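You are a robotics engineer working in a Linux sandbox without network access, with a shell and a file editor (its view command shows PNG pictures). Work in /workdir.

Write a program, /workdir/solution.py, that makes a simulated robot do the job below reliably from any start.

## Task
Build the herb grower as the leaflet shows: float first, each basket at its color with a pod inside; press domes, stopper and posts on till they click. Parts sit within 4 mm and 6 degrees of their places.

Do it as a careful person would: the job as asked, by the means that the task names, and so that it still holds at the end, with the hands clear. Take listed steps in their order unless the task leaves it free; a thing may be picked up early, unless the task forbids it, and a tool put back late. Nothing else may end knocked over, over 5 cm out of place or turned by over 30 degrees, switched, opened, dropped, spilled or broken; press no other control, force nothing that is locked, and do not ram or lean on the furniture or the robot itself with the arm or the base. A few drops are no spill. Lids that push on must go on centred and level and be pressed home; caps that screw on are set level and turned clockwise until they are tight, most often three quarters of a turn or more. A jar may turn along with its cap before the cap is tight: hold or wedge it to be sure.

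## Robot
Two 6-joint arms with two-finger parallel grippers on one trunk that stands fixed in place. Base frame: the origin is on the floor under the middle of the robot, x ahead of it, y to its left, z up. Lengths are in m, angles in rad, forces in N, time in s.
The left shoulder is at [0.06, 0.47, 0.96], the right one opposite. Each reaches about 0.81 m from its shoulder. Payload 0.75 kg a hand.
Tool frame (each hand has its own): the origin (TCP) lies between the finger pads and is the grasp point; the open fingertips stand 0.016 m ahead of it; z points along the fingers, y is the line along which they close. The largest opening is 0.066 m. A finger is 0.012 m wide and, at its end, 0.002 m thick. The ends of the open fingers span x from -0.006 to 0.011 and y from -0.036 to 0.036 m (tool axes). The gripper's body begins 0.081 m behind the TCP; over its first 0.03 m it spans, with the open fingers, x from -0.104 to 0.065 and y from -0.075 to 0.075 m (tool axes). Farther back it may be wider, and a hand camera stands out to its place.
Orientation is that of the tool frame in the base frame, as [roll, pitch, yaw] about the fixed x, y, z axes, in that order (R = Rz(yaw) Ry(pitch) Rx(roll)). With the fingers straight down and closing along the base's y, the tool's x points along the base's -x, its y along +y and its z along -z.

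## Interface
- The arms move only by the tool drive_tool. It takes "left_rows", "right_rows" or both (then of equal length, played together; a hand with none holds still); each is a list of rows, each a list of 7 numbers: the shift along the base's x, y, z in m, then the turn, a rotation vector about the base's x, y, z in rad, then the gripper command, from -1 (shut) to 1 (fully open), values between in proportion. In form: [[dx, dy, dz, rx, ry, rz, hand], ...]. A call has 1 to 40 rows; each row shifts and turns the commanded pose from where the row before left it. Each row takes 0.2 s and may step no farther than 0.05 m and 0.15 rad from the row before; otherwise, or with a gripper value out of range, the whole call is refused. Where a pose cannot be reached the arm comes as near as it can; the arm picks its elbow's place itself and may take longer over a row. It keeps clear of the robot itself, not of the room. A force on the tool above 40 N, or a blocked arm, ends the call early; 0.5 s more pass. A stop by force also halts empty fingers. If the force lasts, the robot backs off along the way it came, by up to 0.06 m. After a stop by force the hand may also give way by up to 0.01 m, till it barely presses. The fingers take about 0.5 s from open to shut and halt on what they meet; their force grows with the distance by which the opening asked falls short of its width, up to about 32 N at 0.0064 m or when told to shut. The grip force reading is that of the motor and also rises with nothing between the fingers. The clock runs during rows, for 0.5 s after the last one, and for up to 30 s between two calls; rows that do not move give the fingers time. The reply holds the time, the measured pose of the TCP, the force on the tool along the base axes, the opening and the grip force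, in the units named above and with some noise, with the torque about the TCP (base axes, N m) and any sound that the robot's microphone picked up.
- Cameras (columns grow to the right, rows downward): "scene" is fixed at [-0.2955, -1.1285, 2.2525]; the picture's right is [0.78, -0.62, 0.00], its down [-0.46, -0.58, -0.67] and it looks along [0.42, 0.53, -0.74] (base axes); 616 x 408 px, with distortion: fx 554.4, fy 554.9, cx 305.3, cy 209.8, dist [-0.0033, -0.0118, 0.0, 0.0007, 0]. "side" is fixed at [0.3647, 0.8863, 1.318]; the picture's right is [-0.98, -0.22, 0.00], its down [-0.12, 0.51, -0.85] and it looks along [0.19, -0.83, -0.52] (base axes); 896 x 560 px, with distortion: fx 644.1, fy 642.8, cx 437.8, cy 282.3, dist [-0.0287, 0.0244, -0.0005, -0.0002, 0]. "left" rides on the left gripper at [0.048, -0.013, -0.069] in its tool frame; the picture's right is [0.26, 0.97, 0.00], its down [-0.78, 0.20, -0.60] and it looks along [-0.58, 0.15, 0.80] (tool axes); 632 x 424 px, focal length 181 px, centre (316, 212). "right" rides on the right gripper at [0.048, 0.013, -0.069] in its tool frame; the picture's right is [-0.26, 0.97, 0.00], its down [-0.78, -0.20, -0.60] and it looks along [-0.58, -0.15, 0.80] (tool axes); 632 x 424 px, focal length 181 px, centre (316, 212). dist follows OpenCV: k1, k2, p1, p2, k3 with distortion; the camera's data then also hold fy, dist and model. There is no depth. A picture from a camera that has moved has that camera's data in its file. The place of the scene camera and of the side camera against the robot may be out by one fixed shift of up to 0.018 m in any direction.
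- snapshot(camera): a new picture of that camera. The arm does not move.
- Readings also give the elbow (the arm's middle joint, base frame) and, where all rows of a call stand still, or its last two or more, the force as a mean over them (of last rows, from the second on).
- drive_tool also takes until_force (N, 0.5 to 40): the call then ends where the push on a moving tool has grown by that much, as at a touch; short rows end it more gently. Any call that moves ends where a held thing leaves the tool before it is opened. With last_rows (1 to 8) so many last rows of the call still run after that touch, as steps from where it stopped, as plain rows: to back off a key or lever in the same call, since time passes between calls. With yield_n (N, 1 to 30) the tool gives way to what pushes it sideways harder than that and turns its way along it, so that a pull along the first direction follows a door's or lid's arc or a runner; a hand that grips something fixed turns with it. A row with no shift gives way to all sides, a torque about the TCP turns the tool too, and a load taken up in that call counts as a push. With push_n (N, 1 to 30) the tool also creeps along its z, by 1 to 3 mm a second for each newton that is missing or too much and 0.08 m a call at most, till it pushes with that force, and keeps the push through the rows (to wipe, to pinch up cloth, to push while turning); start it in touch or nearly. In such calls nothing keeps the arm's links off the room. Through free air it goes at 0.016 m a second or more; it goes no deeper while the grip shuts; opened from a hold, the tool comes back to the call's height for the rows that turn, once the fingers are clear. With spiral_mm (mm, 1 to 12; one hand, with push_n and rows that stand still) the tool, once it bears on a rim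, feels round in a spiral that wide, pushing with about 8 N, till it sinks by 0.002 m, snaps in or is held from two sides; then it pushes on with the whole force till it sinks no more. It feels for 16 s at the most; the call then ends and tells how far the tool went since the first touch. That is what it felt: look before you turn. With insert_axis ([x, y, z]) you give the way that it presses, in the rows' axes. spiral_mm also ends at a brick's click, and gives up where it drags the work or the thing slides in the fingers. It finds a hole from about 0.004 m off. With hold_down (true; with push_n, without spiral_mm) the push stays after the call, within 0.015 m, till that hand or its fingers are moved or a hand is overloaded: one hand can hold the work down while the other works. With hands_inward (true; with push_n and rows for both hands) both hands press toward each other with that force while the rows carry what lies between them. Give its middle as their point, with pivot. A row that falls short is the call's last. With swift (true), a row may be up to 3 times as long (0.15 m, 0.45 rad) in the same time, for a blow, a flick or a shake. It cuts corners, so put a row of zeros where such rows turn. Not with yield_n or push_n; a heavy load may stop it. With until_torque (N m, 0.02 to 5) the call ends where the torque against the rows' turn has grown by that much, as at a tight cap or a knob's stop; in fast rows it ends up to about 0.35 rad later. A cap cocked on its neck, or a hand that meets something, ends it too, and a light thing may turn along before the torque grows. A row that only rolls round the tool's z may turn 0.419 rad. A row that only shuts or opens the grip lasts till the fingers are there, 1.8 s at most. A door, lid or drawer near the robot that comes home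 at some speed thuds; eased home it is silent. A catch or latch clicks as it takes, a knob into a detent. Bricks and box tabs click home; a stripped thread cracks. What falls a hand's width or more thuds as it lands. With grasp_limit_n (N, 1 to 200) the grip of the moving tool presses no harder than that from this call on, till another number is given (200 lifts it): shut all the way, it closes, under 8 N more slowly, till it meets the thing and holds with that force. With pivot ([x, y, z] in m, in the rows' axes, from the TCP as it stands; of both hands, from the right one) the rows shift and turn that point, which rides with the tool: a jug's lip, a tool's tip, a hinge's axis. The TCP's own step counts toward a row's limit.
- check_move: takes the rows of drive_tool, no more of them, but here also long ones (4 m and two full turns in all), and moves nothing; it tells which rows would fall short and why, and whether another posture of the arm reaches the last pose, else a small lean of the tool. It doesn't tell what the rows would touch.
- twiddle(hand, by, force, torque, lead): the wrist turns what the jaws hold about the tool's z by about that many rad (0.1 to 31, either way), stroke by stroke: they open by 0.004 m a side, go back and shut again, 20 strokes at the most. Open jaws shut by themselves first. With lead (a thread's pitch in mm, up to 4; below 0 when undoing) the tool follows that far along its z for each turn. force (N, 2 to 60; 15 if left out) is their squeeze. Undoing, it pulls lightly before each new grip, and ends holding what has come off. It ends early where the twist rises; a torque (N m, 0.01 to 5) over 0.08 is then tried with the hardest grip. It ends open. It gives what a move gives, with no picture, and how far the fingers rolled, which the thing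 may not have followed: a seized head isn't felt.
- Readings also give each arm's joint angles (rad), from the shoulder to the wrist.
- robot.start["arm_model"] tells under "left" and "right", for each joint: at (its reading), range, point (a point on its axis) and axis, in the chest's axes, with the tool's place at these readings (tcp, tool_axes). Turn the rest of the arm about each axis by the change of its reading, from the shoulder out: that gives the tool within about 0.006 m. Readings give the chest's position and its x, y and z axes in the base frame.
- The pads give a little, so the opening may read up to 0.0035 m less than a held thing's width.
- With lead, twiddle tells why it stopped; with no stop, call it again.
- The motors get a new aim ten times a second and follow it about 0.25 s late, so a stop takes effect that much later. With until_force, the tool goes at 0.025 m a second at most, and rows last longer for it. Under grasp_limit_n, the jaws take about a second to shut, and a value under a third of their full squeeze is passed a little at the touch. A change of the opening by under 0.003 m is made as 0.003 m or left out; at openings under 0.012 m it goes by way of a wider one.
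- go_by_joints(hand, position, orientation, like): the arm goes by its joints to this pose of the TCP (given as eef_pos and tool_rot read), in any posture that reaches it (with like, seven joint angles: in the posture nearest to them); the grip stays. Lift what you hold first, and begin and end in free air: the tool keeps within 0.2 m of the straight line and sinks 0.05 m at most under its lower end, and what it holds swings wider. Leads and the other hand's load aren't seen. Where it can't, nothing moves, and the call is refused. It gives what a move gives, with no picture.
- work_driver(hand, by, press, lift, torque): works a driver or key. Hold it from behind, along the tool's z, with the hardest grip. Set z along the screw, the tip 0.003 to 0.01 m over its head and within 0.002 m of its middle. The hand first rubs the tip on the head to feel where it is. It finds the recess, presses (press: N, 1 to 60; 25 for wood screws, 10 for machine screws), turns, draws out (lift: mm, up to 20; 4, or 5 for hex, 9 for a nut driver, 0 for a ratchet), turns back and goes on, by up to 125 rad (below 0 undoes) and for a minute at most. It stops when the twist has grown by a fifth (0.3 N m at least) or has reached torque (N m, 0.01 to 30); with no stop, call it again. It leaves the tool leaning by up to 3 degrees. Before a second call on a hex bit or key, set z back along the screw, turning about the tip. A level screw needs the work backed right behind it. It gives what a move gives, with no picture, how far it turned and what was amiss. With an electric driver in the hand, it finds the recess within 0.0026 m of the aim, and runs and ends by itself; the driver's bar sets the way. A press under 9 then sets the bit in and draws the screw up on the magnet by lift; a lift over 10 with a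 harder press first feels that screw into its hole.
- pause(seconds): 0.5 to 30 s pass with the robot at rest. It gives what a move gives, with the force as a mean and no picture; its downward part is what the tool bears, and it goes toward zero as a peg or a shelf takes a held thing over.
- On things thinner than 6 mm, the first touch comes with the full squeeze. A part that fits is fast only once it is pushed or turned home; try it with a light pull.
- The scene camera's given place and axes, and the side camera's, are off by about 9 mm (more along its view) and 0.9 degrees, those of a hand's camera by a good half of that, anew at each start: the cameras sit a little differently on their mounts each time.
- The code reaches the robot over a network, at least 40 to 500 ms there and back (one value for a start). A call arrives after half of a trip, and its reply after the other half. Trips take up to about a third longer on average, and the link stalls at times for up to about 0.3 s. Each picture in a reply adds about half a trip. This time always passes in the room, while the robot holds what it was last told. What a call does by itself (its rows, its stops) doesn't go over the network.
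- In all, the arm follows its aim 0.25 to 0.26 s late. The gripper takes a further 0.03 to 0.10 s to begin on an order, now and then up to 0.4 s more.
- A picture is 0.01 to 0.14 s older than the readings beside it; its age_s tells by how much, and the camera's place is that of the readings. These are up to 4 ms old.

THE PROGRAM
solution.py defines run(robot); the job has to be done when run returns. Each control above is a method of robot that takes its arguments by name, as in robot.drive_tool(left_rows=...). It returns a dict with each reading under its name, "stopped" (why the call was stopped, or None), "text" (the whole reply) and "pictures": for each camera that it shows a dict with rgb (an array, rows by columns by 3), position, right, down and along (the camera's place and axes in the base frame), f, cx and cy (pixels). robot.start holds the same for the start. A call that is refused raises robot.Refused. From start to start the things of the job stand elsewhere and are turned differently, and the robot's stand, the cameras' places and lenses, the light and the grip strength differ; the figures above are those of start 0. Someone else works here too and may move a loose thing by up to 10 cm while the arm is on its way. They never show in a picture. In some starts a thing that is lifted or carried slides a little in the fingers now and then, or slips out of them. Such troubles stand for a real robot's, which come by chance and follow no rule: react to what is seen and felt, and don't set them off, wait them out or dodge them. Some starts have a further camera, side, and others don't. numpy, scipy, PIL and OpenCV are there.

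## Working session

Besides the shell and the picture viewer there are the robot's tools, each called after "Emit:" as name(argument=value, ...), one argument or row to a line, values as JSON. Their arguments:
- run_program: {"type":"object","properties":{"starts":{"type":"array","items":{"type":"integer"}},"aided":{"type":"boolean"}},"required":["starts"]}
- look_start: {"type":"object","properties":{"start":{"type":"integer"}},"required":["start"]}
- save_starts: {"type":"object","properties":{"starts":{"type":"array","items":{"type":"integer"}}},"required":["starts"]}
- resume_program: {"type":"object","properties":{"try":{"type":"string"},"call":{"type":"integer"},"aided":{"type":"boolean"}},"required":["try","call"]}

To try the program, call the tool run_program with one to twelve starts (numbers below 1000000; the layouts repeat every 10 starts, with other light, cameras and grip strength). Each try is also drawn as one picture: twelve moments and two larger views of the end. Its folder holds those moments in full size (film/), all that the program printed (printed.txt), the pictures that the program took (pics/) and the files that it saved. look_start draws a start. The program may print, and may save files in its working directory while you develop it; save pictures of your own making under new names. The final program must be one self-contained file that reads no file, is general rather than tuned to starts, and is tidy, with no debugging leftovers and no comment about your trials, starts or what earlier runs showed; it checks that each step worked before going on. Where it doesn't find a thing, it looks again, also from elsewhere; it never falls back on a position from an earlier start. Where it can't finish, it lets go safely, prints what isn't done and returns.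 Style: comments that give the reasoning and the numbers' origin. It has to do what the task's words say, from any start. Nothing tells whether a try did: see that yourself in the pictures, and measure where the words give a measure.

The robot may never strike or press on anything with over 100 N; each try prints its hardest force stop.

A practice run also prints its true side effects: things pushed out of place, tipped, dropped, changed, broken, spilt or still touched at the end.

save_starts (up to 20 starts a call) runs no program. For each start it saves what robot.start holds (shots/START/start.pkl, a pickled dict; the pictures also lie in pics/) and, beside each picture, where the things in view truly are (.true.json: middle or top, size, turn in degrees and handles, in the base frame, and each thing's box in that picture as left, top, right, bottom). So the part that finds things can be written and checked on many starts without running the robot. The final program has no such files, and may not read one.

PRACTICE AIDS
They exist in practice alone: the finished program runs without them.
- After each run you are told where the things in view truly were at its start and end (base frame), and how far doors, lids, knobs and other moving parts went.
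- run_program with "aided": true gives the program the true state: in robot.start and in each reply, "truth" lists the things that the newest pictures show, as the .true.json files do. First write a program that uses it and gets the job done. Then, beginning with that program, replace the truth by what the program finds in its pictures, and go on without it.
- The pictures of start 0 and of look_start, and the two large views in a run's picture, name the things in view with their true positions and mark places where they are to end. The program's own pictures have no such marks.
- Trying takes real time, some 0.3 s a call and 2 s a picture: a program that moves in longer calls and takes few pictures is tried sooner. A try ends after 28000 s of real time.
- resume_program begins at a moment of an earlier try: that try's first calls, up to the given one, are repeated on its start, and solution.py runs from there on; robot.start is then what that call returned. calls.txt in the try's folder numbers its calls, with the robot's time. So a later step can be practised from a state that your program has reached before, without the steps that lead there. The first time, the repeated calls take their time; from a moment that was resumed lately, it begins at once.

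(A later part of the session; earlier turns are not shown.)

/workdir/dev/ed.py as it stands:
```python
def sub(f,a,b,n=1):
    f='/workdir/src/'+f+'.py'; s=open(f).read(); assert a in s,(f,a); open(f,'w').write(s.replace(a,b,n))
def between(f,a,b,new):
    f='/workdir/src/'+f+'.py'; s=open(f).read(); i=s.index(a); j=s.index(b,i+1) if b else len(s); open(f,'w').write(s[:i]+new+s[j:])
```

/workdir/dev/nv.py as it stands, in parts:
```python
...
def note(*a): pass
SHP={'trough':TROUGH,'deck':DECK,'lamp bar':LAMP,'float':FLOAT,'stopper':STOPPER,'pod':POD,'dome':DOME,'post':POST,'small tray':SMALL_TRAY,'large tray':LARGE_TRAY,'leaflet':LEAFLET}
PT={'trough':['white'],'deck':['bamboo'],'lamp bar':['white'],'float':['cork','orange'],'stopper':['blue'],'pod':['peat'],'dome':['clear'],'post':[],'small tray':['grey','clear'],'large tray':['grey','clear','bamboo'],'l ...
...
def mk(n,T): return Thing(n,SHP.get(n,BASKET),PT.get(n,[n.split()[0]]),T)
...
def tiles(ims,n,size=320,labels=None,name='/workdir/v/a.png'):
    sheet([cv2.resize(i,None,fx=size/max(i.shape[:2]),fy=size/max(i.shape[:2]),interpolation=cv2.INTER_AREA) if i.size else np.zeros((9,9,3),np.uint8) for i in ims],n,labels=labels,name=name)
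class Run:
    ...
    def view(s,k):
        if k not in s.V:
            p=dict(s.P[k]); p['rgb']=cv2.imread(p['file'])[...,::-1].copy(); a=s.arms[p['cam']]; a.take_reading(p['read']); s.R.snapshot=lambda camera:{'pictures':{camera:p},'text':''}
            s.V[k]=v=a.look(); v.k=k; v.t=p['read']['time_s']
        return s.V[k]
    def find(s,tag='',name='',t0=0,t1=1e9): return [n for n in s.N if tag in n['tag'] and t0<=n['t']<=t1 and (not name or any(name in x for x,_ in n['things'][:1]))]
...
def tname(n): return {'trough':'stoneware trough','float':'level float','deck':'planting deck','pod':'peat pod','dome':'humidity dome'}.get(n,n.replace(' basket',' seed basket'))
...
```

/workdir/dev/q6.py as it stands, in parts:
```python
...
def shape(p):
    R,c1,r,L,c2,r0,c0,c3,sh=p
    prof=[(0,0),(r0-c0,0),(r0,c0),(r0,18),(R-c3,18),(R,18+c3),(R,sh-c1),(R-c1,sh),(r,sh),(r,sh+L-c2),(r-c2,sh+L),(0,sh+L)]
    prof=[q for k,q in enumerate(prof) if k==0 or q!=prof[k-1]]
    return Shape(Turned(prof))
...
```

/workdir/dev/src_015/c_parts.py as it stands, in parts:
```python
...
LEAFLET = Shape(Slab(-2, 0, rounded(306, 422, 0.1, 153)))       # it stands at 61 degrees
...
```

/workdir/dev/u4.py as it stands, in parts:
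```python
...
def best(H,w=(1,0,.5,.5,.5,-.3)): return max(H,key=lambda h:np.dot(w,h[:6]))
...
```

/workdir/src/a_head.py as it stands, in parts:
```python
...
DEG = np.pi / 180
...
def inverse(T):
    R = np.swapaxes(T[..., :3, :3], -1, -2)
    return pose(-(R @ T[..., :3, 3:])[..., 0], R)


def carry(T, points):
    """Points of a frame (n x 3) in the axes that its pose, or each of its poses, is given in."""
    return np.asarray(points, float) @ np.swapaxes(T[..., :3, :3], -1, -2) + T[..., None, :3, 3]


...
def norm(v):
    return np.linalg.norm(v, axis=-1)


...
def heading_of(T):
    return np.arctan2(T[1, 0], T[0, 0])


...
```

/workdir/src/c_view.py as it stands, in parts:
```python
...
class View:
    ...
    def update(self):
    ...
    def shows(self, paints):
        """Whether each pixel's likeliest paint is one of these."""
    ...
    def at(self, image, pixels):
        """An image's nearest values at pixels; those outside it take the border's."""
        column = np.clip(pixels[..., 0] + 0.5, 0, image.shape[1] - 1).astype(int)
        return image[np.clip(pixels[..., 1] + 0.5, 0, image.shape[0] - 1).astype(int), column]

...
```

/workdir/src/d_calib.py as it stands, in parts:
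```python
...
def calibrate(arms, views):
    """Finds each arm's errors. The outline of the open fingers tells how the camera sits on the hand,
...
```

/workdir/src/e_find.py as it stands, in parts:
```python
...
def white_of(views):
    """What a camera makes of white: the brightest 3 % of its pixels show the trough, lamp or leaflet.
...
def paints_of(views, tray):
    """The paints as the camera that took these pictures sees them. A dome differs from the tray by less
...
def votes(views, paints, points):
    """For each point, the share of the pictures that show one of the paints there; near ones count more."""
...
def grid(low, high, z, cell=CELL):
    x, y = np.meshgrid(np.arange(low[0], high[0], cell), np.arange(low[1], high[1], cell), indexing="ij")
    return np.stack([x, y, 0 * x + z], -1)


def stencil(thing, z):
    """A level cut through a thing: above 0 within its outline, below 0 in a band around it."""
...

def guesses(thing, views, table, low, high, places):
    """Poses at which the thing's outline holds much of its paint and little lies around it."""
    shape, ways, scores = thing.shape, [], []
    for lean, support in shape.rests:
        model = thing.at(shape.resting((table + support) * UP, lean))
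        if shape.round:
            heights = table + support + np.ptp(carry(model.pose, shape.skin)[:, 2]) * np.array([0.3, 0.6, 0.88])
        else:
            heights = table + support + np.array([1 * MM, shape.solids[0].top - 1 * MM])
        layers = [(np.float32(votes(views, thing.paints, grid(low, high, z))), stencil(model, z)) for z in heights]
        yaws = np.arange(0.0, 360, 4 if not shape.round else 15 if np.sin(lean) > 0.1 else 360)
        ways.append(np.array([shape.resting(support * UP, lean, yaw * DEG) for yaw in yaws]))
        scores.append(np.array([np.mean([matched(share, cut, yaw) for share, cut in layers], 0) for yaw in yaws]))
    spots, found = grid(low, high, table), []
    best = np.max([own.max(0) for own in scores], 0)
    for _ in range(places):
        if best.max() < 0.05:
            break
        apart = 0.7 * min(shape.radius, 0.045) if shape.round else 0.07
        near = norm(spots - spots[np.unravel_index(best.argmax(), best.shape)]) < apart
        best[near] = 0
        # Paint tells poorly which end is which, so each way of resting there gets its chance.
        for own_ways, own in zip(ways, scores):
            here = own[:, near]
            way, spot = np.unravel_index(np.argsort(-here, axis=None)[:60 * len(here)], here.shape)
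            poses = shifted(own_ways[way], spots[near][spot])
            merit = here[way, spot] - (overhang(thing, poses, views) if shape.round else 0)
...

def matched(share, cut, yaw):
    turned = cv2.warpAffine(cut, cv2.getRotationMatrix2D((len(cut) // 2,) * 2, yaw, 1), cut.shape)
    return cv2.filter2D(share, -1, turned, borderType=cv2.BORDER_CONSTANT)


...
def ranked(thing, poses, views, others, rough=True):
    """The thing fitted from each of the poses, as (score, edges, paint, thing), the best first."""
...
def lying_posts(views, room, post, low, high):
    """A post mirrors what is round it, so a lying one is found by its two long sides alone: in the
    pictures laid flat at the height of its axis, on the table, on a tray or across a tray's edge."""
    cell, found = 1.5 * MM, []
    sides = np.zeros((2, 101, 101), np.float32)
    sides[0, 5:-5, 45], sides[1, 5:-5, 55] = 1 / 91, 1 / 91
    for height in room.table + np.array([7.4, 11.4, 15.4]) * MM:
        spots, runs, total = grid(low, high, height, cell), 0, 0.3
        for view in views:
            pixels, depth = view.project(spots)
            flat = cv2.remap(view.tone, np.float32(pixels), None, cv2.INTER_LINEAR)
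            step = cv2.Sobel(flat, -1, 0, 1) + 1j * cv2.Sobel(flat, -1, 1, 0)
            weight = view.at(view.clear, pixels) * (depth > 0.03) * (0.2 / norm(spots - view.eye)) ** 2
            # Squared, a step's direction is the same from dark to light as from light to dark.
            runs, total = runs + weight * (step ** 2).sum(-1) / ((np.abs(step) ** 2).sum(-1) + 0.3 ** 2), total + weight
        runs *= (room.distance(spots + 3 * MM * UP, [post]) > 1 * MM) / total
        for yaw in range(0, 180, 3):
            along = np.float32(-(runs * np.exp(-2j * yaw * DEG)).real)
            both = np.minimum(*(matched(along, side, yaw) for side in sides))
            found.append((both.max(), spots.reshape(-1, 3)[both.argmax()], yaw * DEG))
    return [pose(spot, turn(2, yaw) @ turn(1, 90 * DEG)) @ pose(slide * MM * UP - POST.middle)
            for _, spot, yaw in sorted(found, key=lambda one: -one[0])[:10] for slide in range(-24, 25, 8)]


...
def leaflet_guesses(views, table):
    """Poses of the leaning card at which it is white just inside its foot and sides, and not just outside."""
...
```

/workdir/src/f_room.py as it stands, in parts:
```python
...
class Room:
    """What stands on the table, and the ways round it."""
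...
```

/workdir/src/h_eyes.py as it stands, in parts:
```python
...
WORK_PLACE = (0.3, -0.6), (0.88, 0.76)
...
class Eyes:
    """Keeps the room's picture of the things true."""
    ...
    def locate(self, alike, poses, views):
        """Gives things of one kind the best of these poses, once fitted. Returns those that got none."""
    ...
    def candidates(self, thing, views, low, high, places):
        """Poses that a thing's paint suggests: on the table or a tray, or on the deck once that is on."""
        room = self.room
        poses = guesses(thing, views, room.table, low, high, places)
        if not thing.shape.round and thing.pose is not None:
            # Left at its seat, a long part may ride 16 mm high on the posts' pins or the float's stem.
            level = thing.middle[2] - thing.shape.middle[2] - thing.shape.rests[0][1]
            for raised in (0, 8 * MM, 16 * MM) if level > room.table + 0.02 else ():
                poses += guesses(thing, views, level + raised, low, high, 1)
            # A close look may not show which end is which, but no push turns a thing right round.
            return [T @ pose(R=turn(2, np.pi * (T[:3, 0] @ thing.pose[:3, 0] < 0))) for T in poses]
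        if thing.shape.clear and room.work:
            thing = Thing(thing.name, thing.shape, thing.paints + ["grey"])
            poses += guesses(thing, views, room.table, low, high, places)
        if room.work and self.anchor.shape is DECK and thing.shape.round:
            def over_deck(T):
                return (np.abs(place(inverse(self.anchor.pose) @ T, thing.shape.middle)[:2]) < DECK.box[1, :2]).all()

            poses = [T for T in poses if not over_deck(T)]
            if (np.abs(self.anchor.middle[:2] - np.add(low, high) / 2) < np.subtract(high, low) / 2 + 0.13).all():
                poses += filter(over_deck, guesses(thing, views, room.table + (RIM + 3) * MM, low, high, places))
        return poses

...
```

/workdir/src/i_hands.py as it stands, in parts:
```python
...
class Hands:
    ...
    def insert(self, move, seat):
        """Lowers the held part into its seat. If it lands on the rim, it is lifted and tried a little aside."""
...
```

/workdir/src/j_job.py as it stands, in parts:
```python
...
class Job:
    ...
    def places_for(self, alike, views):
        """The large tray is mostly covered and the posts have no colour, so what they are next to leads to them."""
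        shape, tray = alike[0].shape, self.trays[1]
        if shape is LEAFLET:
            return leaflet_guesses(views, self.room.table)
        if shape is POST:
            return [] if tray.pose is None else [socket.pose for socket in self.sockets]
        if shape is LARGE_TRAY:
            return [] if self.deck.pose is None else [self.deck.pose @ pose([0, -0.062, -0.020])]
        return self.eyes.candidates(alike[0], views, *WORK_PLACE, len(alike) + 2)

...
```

```bash
cd /workdir/dev && cat w7.py | head -40; cat > x1.py <<'E'
from nv import *
r=Run(sys.argv[1]); n=r.find('stock')[0]
V=[r.view(k) for k in range(n['k']+1)]
arms=list(r.arms.values())
for a in arms: a.errors=np.zeros(15)
for v in V: v.update()
calibrate(arms,V)
trays=mk('small tray',None)
for a in arms: a.paints=paints_of([v for v in V if v.arm is a],trays); print(a.name,white_of([v for v in V if v.arm is a])*100)
room=Room(); eyes=Eyes(room,arms)
lf=mk('leaflet',None); eyes.locate([lf],leaflet_guesses(V,room.table),V)
t=mk('trough',None); P=eyes.candidates(t,V,*WORK_PLACE,3)
for T in P: print(T[:3,3]*1000,heading_of(T)/DEG)
for x in ranked(t,P,V,[lf]): print(round(x[0],2),round(x[1],2),round(x[2],2),x[3].middle*1000,heading_of(x[3].pose)/DEG)
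ims=[]
for v in V[::3][:8]:
    im=v.rgb.copy(); m=v.shows(['white'])&(v.clear>0); im[m]=(im[m]*.5+[127,0,127]).astype(np.uint8); ims.append(im)
tiles(ims,3,520)
E
python x1.py 017_start303
```

```text
from nv import *
import glob
def tr(L,n): 
    x=[t for t in L or [] if t['name']==n]; return x[0] if x else None
E=[]
for d in sorted(glob.glob('/workdir/runs/'+sys.argv[1]+'_start*')):
    r=Run(d); M=r.find('measure','lamp')[-2:]
    if not M: continue
    L=r.P[M[-1]['k']]['truth']; a,b,c=tr(L,'lamp bar'),tr(L,'planting deck'),tr(L,'stoneware trough')
    if not(a and b): continue
    R=dict(M[-1]['room']); Q=turn(2,-heading_of(R['deck'])); true=(Q@(np.array(a['centre'])-b['centre']))[:2]*1000
    out=[]
    for ms in([M[0]],[M[1]],M):
        V=[r.scene(m)[0] for m in ms]; O=[mk(*x) for x in M[-1]['room']]; lamp=[t for t in O if t.shape is LAMP][0]; deck=[t for t in O if t.shape is DECK][0]
        fit(deck,V,spread(deck,4,1.5,0,1),O); fit(lamp,V,spread(lamp,4,1.5,.5,2),O); out.append((Q@(lamp.middle-deck.middle))*1000)
    old=(Q@(R['lamp bar'][:3,3]-R['deck'][:3,3]))[:2]*1000
    print(d[-11:],'true',true,'deck-trough',(Q@(np.array(b['centre'])-c['centre']))[:2]*1000 if c else None,'old',old,*out); E.append([old-true,(out[0]+out[1])[:2]/2-true,out[2][:2]-true])
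print(np.sqrt((np.array(E)**2).mean(0)).round(2).tolist())
calibrated [[ -0.1   4.2   5.   13.1 -26.4  40.9  -3.1   2.9   5.4   1.4  -8.   -7.3  -0.1   0.1   0.3]
 [-16.9   3.4   1.6  28.6   8.4  24.9  -1.5  -3.   -3.    3.9  -5.    5.9   0.1  -0.1  -0.3]] 0.15 outline 0.25 [901 451]
left [ -1.5   0.5 530.5]
right [ -1.9   0.  535.3]
locate leaflet 0.86 0.36 lean 58.92 [858.7 139.1 868.7] 
[825. 222. 740.] 92.0
[825. 222. 740.] -87.99999999999999
[825.  48. 740.] -91.99999999999999
[825.  48. 740.] 88.0
[825. 219. 740.] 92.0
[825. 219. 740.] -87.99999999999999
0.23 0.38 0.39 [827.1 207.7 773.2] 92.10980946782186
0.22 0.37 0.4 [826.9 207.3 773.3] -87.96785281722782
0.21 0.36 0.4 [826.4 210.3 773.7] -87.7537906665303
0.21 0.34 0.41 [826.2 211.3 773.7] 92.21328657190583
0.21 0.39 0.33 [828.5  48.6 772.5] 88.26552039502529
0.21 0.39 0.33 [828.4  47.6 772.5] -91.94929580968272
```

View /workdir/v/a.png

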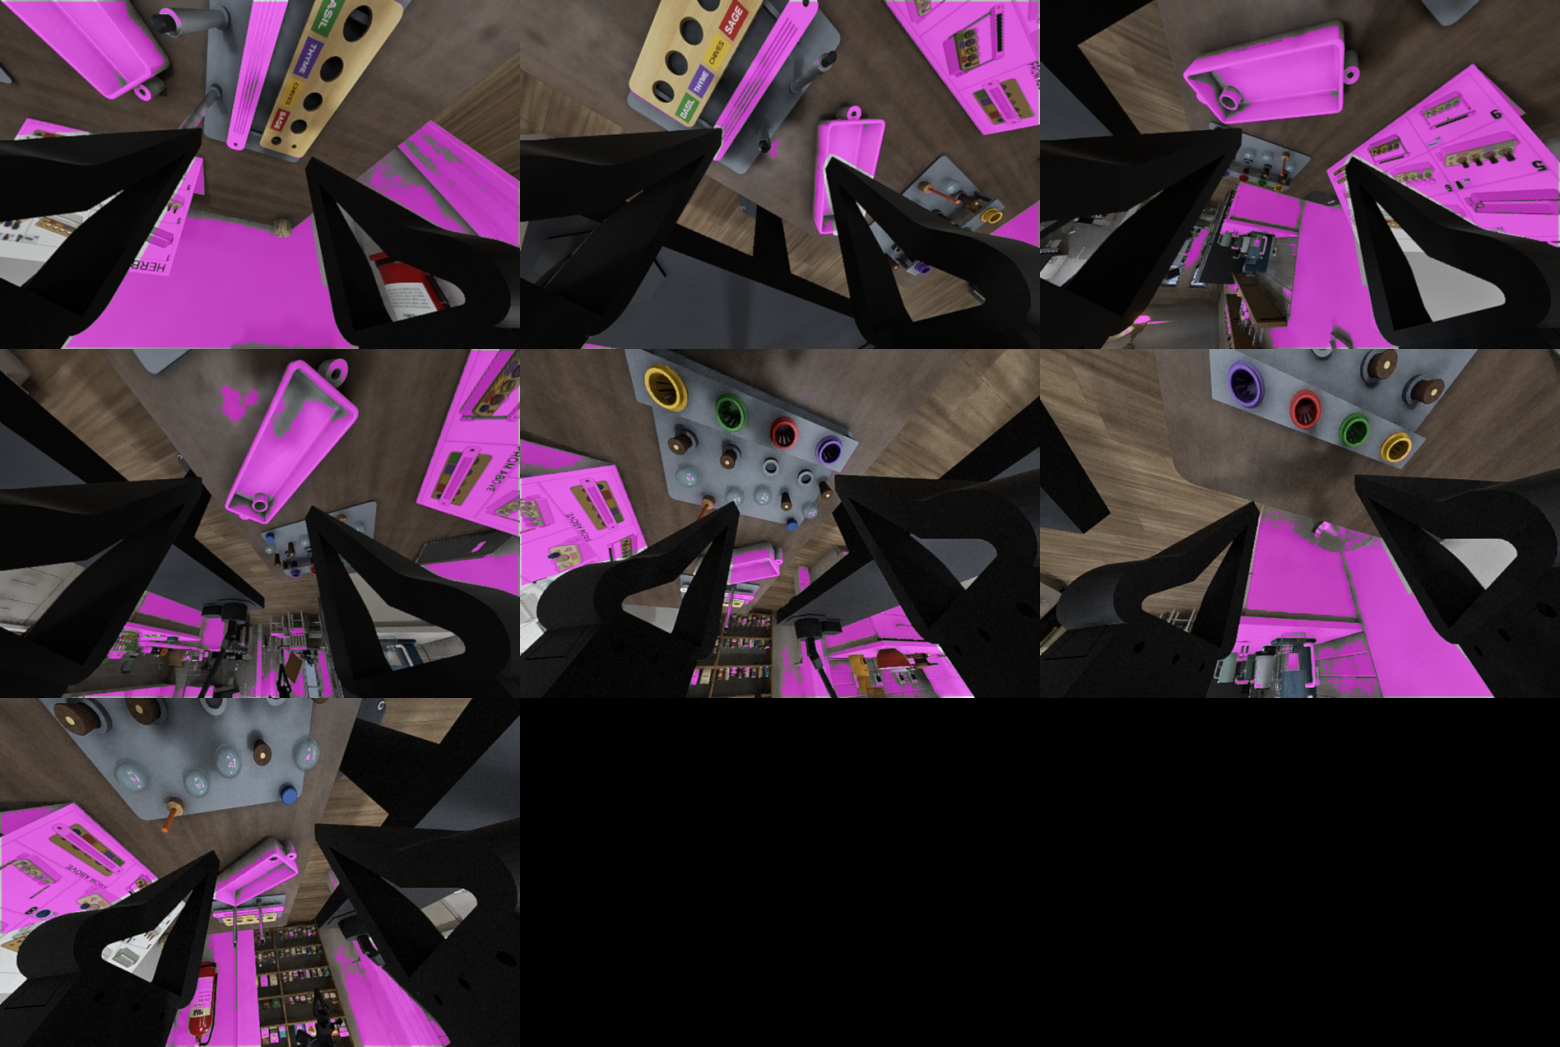

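```bash
cd /workdir && grep -n "guesses(" src/*.py | head -20; python - <<'E'
import sys; sys.path.insert(0,'dev')
from ed import *
sub('e_find','''def guesses(thing, views, table, low, high, places):
    """Poses at which the thing's outline holds much of its paint and little lies around it."""''','''def guesses(thing, views, table, low, high, places, rivals=()):
    """Poses at which the thing's outline holds much of its paint and little lies around it. Rivals are
    other things of that paint; none is made within 2 cm of them or behind one that leans."""''')
sub('e_find','''    best = np.max([own.max(0) for own in scores], 0)
''','''    best = np.max([own.max(0) for own in scores], 0)
    for rival in rivals:
        off = carry(inverse(rival.pose), spots) - rival.shape.middle
        best[(np.abs(off) < rival.shape.box[1] - rival.shape.middle + 0.02)[..., :2].all(-1)] = 0
''')
sub('h_eyes','''        poses = guesses(thing, views, room.table, low, high, places)
        if not thing.shape.round and thing.pose is not None:''','''        rivals = [other for other in room.things if other.paints == thing.paints == ["white"] and (thing.pose is None or other.shape is LEAFLET)]
        poses = guesses(thing, views, room.table, low, high, places, rivals)
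        if not thing.shape.round and thing.pose is not None:''')
E
grep -n "^def carry" -A6 src/a_head.py
cd dev; cat > x2.py <<'E'
from nv import *
import glob
def say(*a): pass
import nv; nv.say=say
for d in sorted(glob.glob('/workdir/runs/'+sys.argv[1]+'_start*')):
    r=Run(d); n=r.find('stock')[0]
    V=[r.view(k) for k in range(n['k']+1)]; arms=list(r.arms.values())
    for a in arms: a.paints=paints_of([v for v in V if v.arm is a],mk('small tray',None))
    room=Room(); eyes=Eyes(room,arms); K=dict(n['room']); room.things=[mk('leaflet',K['leaflet'])]; out=[]
    for name in('trough','deck','lamp bar','small tray'):
        t=mk(name,None); P=eyes.candidates(t,V,*WORK_PLACE,3)
        tr=[x for x in r.L[0][2]['truth'] if x['name']==tname(name)] if r.L[0][2].get('truth') else []
        c=np.array(tr[0]['centre']) if tr else mk(name,K[name]).middle
        out.append([int(norm((t.at(T).middle-c)[:2])*1000) for T in P[::2]]); room.things.append(mk(name,K[name]))
    print(d[-12:],*out,flush=True)
E
(python x2.py 017 > /tmp/a.txt &  python x2.py 015 > /tmp/b.txt; wait); cat /tmp/a.txt /tmp/b.txt
```

```text
src/e_find.py:59:def guesses(thing, views, table, low, high, places):
src/e_find.py:250:def leaflet_guesses(views, table):
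src/h_eyes.py:90:        poses = guesses(thing, views, room.table, low, high, places)
src/h_eyes.py:95:                poses += guesses(thing, views, level + raised, low, high, 1)
src/h_eyes.py:100:            poses += guesses(thing, views, room.table, low, high, places)
src/h_eyes.py:107:                poses += filter(over_deck, guesses(thing, views, room.table + (RIM + 3) * MM, low, high, places))
src/j_job.py:64:            return leaflet_guesses(views, self.room.table)
55:def carry(T, points):
56-    """Points of a frame (n x 3) in the axes that its pose, or each of its poses, is given in."""
57-    return np.asarray(points, float) @ np.swapaxes(T[..., :3, :3], -1, -2) + T[..., None, :3, 3]
58-
59-
60-def place(T, point):
61-    return T[..., :3, :3] @ np.asarray(point, float) + T[..., :3, 3]
017_start300 [5, 2, 8] [5, 35, 1] [2, 0, 5] [0, 2, 608]
017_start301 [2, 2, 4] [2, 32, 4] [2, 0, 5] [2, 3, 5]
017_start302 [4, 4, 1] [5, 34, 6] [5, 3, 7] [1, 1, 629]
017_start303 [2, 755, 2] [1, 1, 37] [1, 4, 2] [1, 4, 1]
017_start304 [742, 8, 721] [14, 44, 5] [11, 14, 8] [2, 4, 2]
017_start305 [1, 3, 3] [2, 0, 35] [2, 1, 5] [1, 4, 1]
017_start306 [12, 737, 11] [11, 5, 16] [8, 11, 6] [1, 16, 2]
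017_start307 [2, 2, 754] [6, 30, 36] [3, 6, 21] [2, 5, 0]
017_start308 [5, 729, 9] [4, 31, 6] [3, 5, 3] [3, 5, 12]
017_start309 [4, 3, 3] [8, 38, 2] [5, 3, 8] [2, 0, 3]
017_start317 [2, 2, 5] [6, 36, 27] [3, 6, 18] [0, 2, 3]
017_start319 [4, 7, 7] [8, 38, 2] [5, 2, 8] [1, 1, 3]
015_start114 [743, 8, 744] [14, 41, 8] [11, 8, 14] [2, 5, 1]
015_start124 [8, 11, 8] [14, 47, 8] [11, 8, 14] [2, 5, 1]
015_start134 [8, 11, 8] [14, 1034, 1031] [8, 11, 5] [2, 5, 9]
/015_start86 [12, 740, 11] [10, 23, 16] [12, 15, 9] [2, 14, 0]
/015_start87 [2, 5, 757] [3, 30, 9] [3, 6, 18] [3, 3, 7]
/015_start88 [5, 9, 2] [4, 31, 6] [1, 4, 1] [0, 2, 15]
/015_start89 [6, 4, 9] [8, 41, 2] [5, 8, 2] [2, 4, 5]
/015_start90 [5, 2, 634] [5, 35, 2] [2, 0, 5] [2, 5, 5]
/015_start91 [4, 688, 4] [2, 934, 32] [0, 2, 3] [3, 4, 2]
/015_start92 [1, 4, 4] [5, 34, 3] [5, 2, 8] [1, 1, 3]
/015_start93 [2, 1, 2] [4, 34, 1] [1, 4, 2] [2, 4, 2]
/015_start95 [1, 3, 3] [5, 0, 35] [2, 1, 5] [1, 4, 1]
```

```bash
cd /workdir/dev; cat > x3.py <<'E'
from nv import *
r=Run(sys.argv[1]); n=r.find('stock')[0]
V=[r.view(k) for k in range(n['k']+1)]; arms=list(r.arms.values())
for a in arms: a.paints=paints_of([v for v in V if v.arm is a],mk('small tray',None))
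room=Room(); eyes=Eyes(room,arms); K=dict(n['room']); room.things=[mk('leaflet',K['leaflet'])]
t=mk('trough',None); P=eyes.candidates(t,V,*WORK_PLACE,6)
for T in P[::2]: print(T[:3,3]*1000,heading_of(T)/DEG)
for x in ranked(t,P,V,room.things): print(round(x[0],2),round(x[1],2),round(x[2],2),x[3].middle*1000,heading_of(x[3].pose)/DEG)
ims=[np.repeat(np.uint8(255*votes(V,['white'],grid(*WORK_PLACE,z)))[::-1,::-1,None],3,2) for z in(.741,.805)]
tiles(ims,2,700)
E
python x3.py 017_start304
```

```text
[ 750. -543.  740.] 180.0
[546. 165. 740.] -152.0
[ 657. -543.  740.] 0.0
[ 753. -543.  740.] 0.0
[ 603. -546.  740.] 0.0
[546. 168. 740.] -152.0
0.64 0.83 0.57 [546.2 166.1 772.7] -151.0485323507164
0.64 0.83 0.57 [546.2 166.1 772.7] -151.0481509744087
0.52 0.68 0.57 [546.2 166.1 772.8] 28.953874375739552
0.52 0.68 0.57 [546.2 166.1 772.8] 28.95317044163556
0.13 0.29 0.26 [ 605.4 -541.3  770. ] 1.7850889611485907
0.13 0.28 0.26 [ 606.4 -540.1  770.8] -177.73873217200074
0.11 0.23 0.28 [ 652.5 -541.3  769.3] 0.0979685010970372
0.1 0.22 0.27 [ 653.3 -537.6  771.6] -179.36238447527205
0.1 0.22 0.27 [ 751.1 -539.5  770.4] 179.20979188740077
0.1 0.2 0.27 [ 745.4 -536.7  771.8] 178.91747302744426
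0.08 0.18 0.27 [ 744.  -536.   772.3] -1.0641814265290674
0.08 0.17 0.26 [ 740.5 -535.7  772.3] -1.0416995254758283
```

View /workdir/v/a.png

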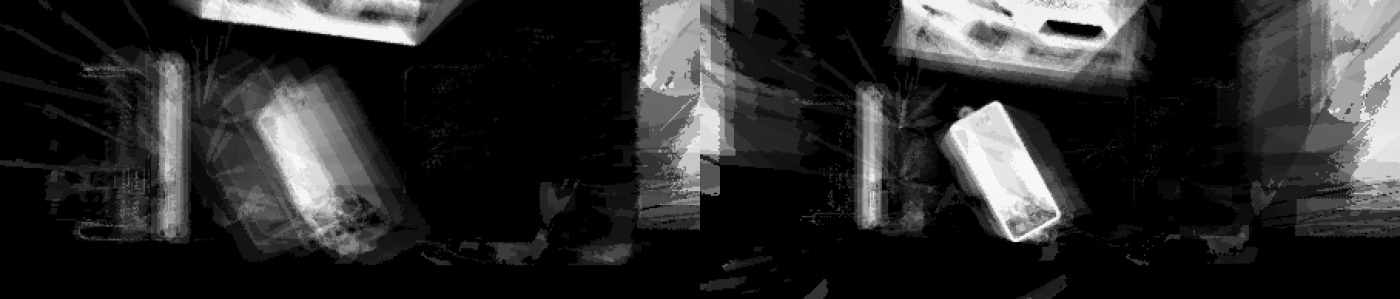

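```bash
cd /workdir && python - <<'E'
import sys; sys.path.insert(0,'dev')
from ed import *
sub('e_find','''def matched(share, cut, yaw):
    turned = cv2.warpAffine(cut, cv2.getRotationMatrix2D((len(cut) // 2,) * 2, yaw, 1), cut.shape)
    return cv2.filter2D(share, -1, turned, borderType=cv2.BORDER_CONSTANT)''','''def matched(share, cut, yaw, border=cv2.BORDER_REPLICATE):
    """A map filtered with a turned stencil. Paint that reaches the map's border goes on beyond it, as the floor's does."""
    turned = cv2.warpAffine(cut, cv2.getRotationMatrix2D((len(cut) // 2,) * 2, yaw, 1), cut.shape)
    return cv2.filter2D(share, -1, turned, borderType=border)''')
sub('e_find','matched(along, side, yaw) for','matched(along, side, yaw, cv2.BORDER_CONSTANT) for')
sub('j_job','*WORK_PLACE, len(alike) + 2)','*WORK_PLACE, len(alike) + (2 if shape.round else 4))')
E
cd dev; (python x2.py 017 > /tmp/a.txt &  python x2.py 015 > /tmp/b.txt; wait); cat /tmp/a.txt /tmp/b.txt
```

```text
017_start300 [5, 2, 8] [5, 35, 1] [2, 0, 5] [0, 2, 608]
017_start301 [2, 2, 4] [2, 32, 4] [2, 0, 5] [2, 3, 5]
017_start302 [4, 4, 1] [5, 34, 6] [5, 3, 7] [1, 1, 629]
017_start303 [2, 2, 5] [1, 1, 37] [1, 4, 2] [1, 4, 1]
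017_start304 [8, 8, 6] [14, 44, 5] [11, 14, 8] [2, 4, 2]
017_start305 [1, 3, 3] [2, 0, 35] [2, 1, 5] [1, 4, 1]
017_start306 [12, 11, 9] [11, 5, 16] [8, 11, 6] [1, 16, 2]
017_start307 [2, 2, 5] [6, 30, 36] [3, 6, 21] [2, 5, 0]
017_start308 [5, 9, 2] [4, 31, 6] [3, 5, 3] [3, 5, 12]
017_start309 [4, 3, 3] [8, 38, 2] [5, 3, 8] [2, 0, 3]
017_start317 [2, 2, 5] [6, 36, 27] [3, 6, 18] [0, 2, 3]
017_start319 [4, 7, 7] [8, 38, 2] [5, 2, 8] [1, 1, 3]
015_start114 [8, 11, 6] [14, 41, 8] [11, 8, 14] [2, 5, 1]
015_start124 [8, 11, 8] [14, 47, 8] [11, 8, 14] [2, 5, 1]
015_start134 [8, 11, 8] [14, 11, 41] [8, 11, 5] [2, 5, 9]
/015_start86 [12, 11, 9] [10, 23, 16] [12, 15, 9] [2, 14, 0]
/015_start87 [2, 5, 2] [3, 30, 9] [3, 6, 18] [3, 3, 7]
/015_start88 [5, 9, 2] [4, 31, 6] [1, 4, 1] [0, 2, 15]
/015_start89 [6, 4, 9] [8, 41, 2] [5, 8, 2] [2, 4, 5]
/015_start90 [5, 2, 8] [5, 35, 2] [2, 0, 5] [2, 5, 5]
/015_start91 [4, 4, 7] [2, 32, 1] [0, 2, 3] [3, 4, 2]
/015_start92 [1, 4, 4] [5, 34, 3] [5, 2, 8] [1, 1, 3]
/015_start93 [2, 1, 2] [4, 34, 1] [1, 4, 2] [2, 4, 2]
/015_start95 [1, 3, 3] [5, 0, 35] [2, 1, 5] [1, 4, 1]
```

```bash
cd /workdir && grep -n "force\b.*stop\|stopped\|40 N\|blocked" runs/017_start305/out.txt runs/017_start309/out.txt | cut -c1-220 | head; grep -n "!" runs/017_start305/out.txt | grep -v snap | cut -c1-200 | head
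```

```text
runs/017_start305/out.txt:802:1884    ! 864 stopped in row 3 (left hand): the force on the tool passed its limit at 44 N (the readings are from after the stop); the commanded pose is now the measured one
runs/017_start309/out.txt:876:1889    ! 927 heard: snap | stopped in row 3 (left hand): the force on the tool passed its limit at 40 N (the readings are from after the stop); the commanded pose is now the measured one
802:1884    ! 864 stopped in row 3 (left hand): the force on the tool passed its limit at 44 N (the readings are from after the stop); the commanded pose is now the measured one
```

```bash
cd /workdir && sed -n 780,830p runs/017_start305/out.txt | cut -c1-170; echo; awk '$1>=200 && $1<=470' runs/017_start317/out.txt | grep -v "inspect\|confirm dome\|confirm pod" | cut -c1-150 | head -70
```

```text
1836 picked stopper askew False False -1.1 0.82
1836 place stopper left True 1.82
1849 in hand stopper 0 0.67 0.83 first 0.67 0.83 [-0.3 -0.3  0. ] [-0.2 -0.  -0.1] w 28.3
1849   [202] held
1849 confirm deck 0.93 1 [-0.  -0.5 -0.3] [-0.   0.  -0.1]
1849   [202] line up
1854 above (0, 0) [ 0.4 -0.3 14.6  3.2 -0.8 -2. ] tilt 23.15
1855 lower 2.5 7.46 [ 0.3 -1.   7.5 -0.9 -1.8  0.6] [0.4, 0.1, 11.3]
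1856 lower 2.5 7.37 [ 0.4 -1.1  7.4 -2.6 -2.8  2.5] [-1.6, 2.6, 11.6]
1858 press 4.8 [ -0.2  -0.7  -0.6   9.   -8.9 -10.6] [2.0, -1.4, 12.5] 28.3
1860 press 9.6 [ -1.1  -0.5  -2.   24.1 -18.5 -30.1] [1.8, -3.4, 19.6] 28.3
1863 press 14.4 [ -0.9  -0.2  -2.8  37.5 -33.2 -54.9] [0.5, -4.5, 26.7] 28.3
1865 short 4.48 [ -0.9  -1.4   4.8  33.7 -34.1 -53.9]
1873 confirm deck 0.8 1 [ 0.1  0.9 -0.5] [ 0.  -0.  -0.4]
1873   [203] push
1876 lower 3.0 3.95 [-0.2 -0.7  4.  -1.2 -3.8  1.5] [1.3, -2.5, 7.4]
1878    ! 859 heard: snap
1878 lower -3.0 3.25 [ 0.2 -0.7  3.3 -4.3 -5.1  0.6] [-1.1, 0.3, 15.1]
1879 press 6 [-0.   0.  -0.  -0.7  0.5  0.5] [1.0, -0.2, 17.3] 0.0
1880 press 11 [-0.   0.1 -0.  -0.7  0.5  0.5] [-2.3, 1.3, 22.7] 0.0
1882 press 16 [ 0.1  0.1 -0.1 -0.  -0.  -0. ] [-5.3, 4.7, 29.2] 0.0
1883 press 21 [ 0.2  0.1 -0.1 -1.3 -1.6 -0. ] [4.9, -3.0, 38.6] 0.0
1884    ! 864 stopped in row 3 (left hand): the force on the tool passed its limit at 44 N (the readings are from after the stop); the commanded pose is now the measured 
1884 press 26 [ 0.1 -0.5  0.2 -2.5 -3.1 -0.1] [-2.9, 2.7, -0.5] 0.0
1885 pushed stopper [ 0.3 -1.2  3.6 -6.3 -7.4  0.5]
1887 ===== post
1894 seated? post [0.2 0.4 0.3] 0.0 [0. 0.]
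1894 confirm large tray 0.78 1 [-0.2  0.1  0.9] [ 0.  0. -0.]
1894 find post False 2.01 0.82 [523.3 369.7 745.9] [-0.1  0.1 57.3]
1894   [205] inspect
1894   [205] inspect
1894 pick post left 1.25
1906 confirm post 0.65 0.3 [0.6 0.  0. ] [-0.3  0.5 -0. ]
1906   [206] hover
1911 down [ 1.4 -0.2  1.2 -2.2 -8.2  0.6] tilt 10.01
1913 down [ 0.6 -0.2  0.6 -3.  -3.8  1.3] tilt 10.01
1915 shut post 13.3 14.8 32.8 [ 0.6 -0.2  0.5 -3.  -3.8  1.3]
1917 in hand post 1 1.83 0.81 -0.52 [0.2 0.1 0.1] w 13.3
1917   [207] held
1917 picked post askew False False -1.5 0.81
1917 place post left True 1.19
1928   [208] backdrop
1932 in hand post 2 2.02 0.87 -0.05 [-0.2  0.4 -0. ] w 13.3
1932   [209] held
1932 confirm deck 0.89 1 [0.2 0.1 0.7] [-0.  -0.   0.4]
1932 confirm trough 0.82 1 [ 0.3  0.9 -0. ] [-0.  -0.   0.1]
1932   [209] line up
1937 above (0, 0) [-0.2  0.4 23.9  1.9  3.7 -0.6] tilt 9.89
1939 lower 12.0 11.34 [-0.8 -0.  11.4  2.5  5.7 -0.3] [-4.3, 1.4, 3.4]
1940 lower 4.5 6.67 [-0.4 -0.3  6.7  1.9  1.6 -1.1] [-2.5, 1.3, 6.5]
1941 lower -3.0 2.77 [  1.9  -1.4   2.7  -5.4 -11.9   1.5] [14.1, -3.9, 12.5]

202 locate float 0.74 0.83 lean 96.97 [377.7  84.8 750.5] [-0.8 -0.6 -1.7]
202 pick float left 5.87
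207 confirm float 0.9 0.55 [-0.1  0.1  0. ] [0.4 0.5 0.3]
207   [30] hover
214 down [-0.5  0.6 -4.  -0.6 -0.3 -2.2] tilt 58.38
217 down [-0.3  0.7 -3.9 -8.3  6.2  8.7] tilt 58.38
220 down [-0.5  0.9 -4.  -3.8 -0.7  1.1] tilt 58.38
223 down [-0.4  0.9 -3.9 -0.3  6.1  0.9] tilt 58.38
226 down [-0.4  0.9 -3.9 -1.2  5.5  3.2] tilt 58.38
229 down [-0.4  0.9 -3.9  1.8  6.7  0.5] tilt 58.38
232 down [-0.3  0.8 -3.9  1.8  6.7  0.5] tilt 58.38
235 down [-0.3  0.9 -3.9 -2.9  1.8  3.3] tilt 58.38
238 down [-0.2  0.8 -3.9 -0.8  6.2  2.2] tilt 58.38
243 TROUBLE the fingers did not close well on the float
253 locate float 0.87 0.65 lean 98.35 [377.3  84.7 749.5] [-0.3 -0.2 -1. ]
253 pick float left 6.05
262 confirm float 0.83 0.57 [-0.4 -0.5  0.3] [ 0.6 -0.4  0.4]
262   [33] hover
268 down [-0.7  1.5 -3.9  2.9  2.5 -5.8] tilt 49.12
271 down [-1.   2.  -4.8 -0.2 15.9  3.4] tilt 49.12
274 down [-0.4  2.3 -4.2 -1.4  9.5  5.2] tilt 49.12
277 down [ 0.1  2.5 -4.1  2.1 18.2  2.6] tilt 49.12
280 down [ 0.4  2.4 -3.6 -2.9 14.2  6.5] tilt 49.12
283 down [ 0.3  2.5 -3.9 -0.9  2.9  6.4] tilt 49.12
286 down [ 0.4  2.5 -3.8  2.4  9.3  1.7] tilt 49.12
289 down [ 0.6  2.2 -3.6  1.  13.8  9.3] tilt 49.12
292 down [ 0.6  2.6 -3.6  4.7  8.7  4. ] tilt 49.12
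297 TROUBLE the fingers did not close well on the float
307 locate float 0.91 0.7 lean 98.19 [377.4  84.4 749.8] [ 0.5  0.2 -0. ]
307 pick float left 6.1
316 confirm float 0.89 0.7 [-0.5 -0.6  0.3] [ 0.9 -0.6  0.2]
316   [36] hover
322 down [-0.7  0.9 -5.  -2.9  1.9 -4.4] tilt 50.04
324 down [-0.6  1.1 -4.9 -7.3 12.6  6.3] tilt 50.04
327 down [-0.6  1.1 -4.9 -4.5 13.1  6.2] tilt 50.04
330 down [-0.6  1.2 -4.9 -5.9 10.2  5.9] tilt 50.04
333 down [-0.6  1.2 -4.9 -4.5 13.1  6.2] tilt 50.04
336 down [-0.7  1.4 -4.9 -5.7 12.2  7.5] tilt 50.04
339 down [-0.6  1.4 -4.9 -4.4 12.5  9.3] tilt 50.04
342 down [-0.9  1.8 -5.2 -2.9  8.5  5.9] tilt 50.04
345 down [-0.8  1.8 -5.1 -5.6  8.9  8.4] tilt 50.04
351 TROUBLE the fingers did not close well on the float
361 locate float 0.89 0.66 lean 98.18 [377.4  84.4 749.9] [ 0.5  0.6 -0.3]
361 pick float left 5.96
370 confirm float 0.89 0.65 [0.2 0.6 0.4] [ 1.  -0.3  0.2]
370   [39] hover
377 down [-0.6  0.5 -4.5 -4.2 -0.5  7.1] tilt 49.42
380 down [-0.6  1.  -4.5  1.2  2.2  0.8] tilt 49.42
382 down [-0.4  1.1 -4.5 -0.7  9.3  8.3] tilt 49.42
385 down [-0.9  1.5 -4.5 -0.5 -3.3  3.9] tilt 49.42
388 down [-0.5  1.5 -4.5 -3.3 11.3 10.1] tilt 49.42
391 down [-0.5  1.6 -4.5 -3.4  7.9 10.3] tilt 49.42
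394 down [-0.8  1.8 -4.2 -4.   5.4 10.5] tilt 49.42
397 down [-0.7  1.9 -4.2 -4.2  9.8 11.9] tilt 49.42
400 down [-0.9  1.9 -4.2 -4.2  3.6 11.6] tilt 49.42
405 TROUBLE the fingers did not close well on the float
416 locate float 0.91 0.54 lean 98.27 [377.3  84.4 750. ] [-0.3 -0.6 -0.3]
416 pick float left 5.84
425 confirm float 0.88 0.52 [0.2 0.6 0.4] [-0.7  0.9  0.5]
425   [42] hover
431 down [-0.1 -0.5 -2.9  0.9 -2.1 -0.6] tilt 47.21
433 down [-0.7  0.6 -2.8  4.1  4.4 -2.1] tilt 47.21
436 down [-0.7  0.8 -2.7 -1.9 -0.8  4.6] tilt 47.21
439 down [-0.6  0.8 -2.8  3.6  6.2 -1.8] tilt 47.21
442 down [-0.3  0.7 -2.7 -0.5  3.3  2.7] tilt 47.21
444 down [-0.4  1.  -2.7 -0.3  2.7  4. ] tilt 47.21
447 down [-0.3  1.  -2.7  0.3  3.2  3.3] tilt 47.21
449 shut float 6.6 7.4 26.8 [-0.4  1.  -2.8  0.3  3.2  3.3]
452 in hand float 0 0.52 0.14 first 0.52 0.14 [ 0.4 -0.3  0.5] [-0.1 -0.2 -0.2] w 6.6
452   [43] held
```

```bash
cd /workdir/dev && python w7.py 017 | cut -c1-200
```

```text
17_start300 true [ 0.9 -0.4] deck-trough [-0.4 -0.9] old [ 0.9 -0.1] [  0.1   0.5 128.2] [  1.1  -0.4 128.2] [  0.8  -0.2 127.8]
17_start301 true [ 2.  -0.2] deck-trough [ 1.  -0.1] old [ 0.5 -0.7] [  0.7  -0.7 126.5] [  1.7   0.1 126.7] [  0.7  -0.7 126.2]
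17_start302 true [-0.6  1.9] deck-trough [-0.3  1. ] old [-1.3  0.1] [ -1.8  -0.4 127.8] [ -2.    0.2 127.3] [ -1.6   0.1 127.5]
17_start304 true [-1.3  1.8] deck-trough [0. 0.] old [0.1 1.2] [  0.5   1.1 127.5] [  0.5   1.3 127.3] [  0.2   1.3 127.3]
17_start305 true [0.6 0.8] deck-trough [0.6 0.8] old [0.4 1.2] [  1.3   0.9 127.1] [  0.7   1.1 126.5] [  0.3   0.9 127. ]
17_start306 true [0. 0.] deck-trough [0.8 0.7] old [-0.3 -0.8] [  1.   -1.1 128.2] [ -1.3  -2.1 127.9] [ -0.2  -1.2 127.5]
17_start307 true [ 0.4 -0.9] deck-trough [0. 0.] old [ 1.  -0.2] [  1.7  -0.1 127.2] [  2.3   0.3 127.2] [  1.1  -0.2 127. ]
17_start308 true [-1.   0.1] deck-trough [0. 0.] old [-0.9  0.1] [ -0.2   0.7 125.6] [ -3.2   0.2 127.1] [ -1.   -0.1 126.4]
17_start309 true [-0.5 -0.9] deck-trough [1.4 0.4] old [0.3 0.3] [ -0.2   1.3 128.4] [  0.6   0.1 128. ] [  0.5   0.5 128. ]
17_start317 true [0.9 0.4] deck-trough [ 0.4 -0.9] old [1.2 0.3] [  2.    0.6 127.4] [  2.    0.3 126.9] [  1.3   0.4 127.1]
17_start319 true [-1.4 -0.4] deck-trough [ 0.9 -0.5] old [-0.9 -0.7] [ -1.9  -0.6 125.9] [ -0.3  -0.5 126.3] [ -1.1  -0.6 126. ]
[[0.74, 0.8], [0.97, 1.0], [0.77, 0.84]]
```

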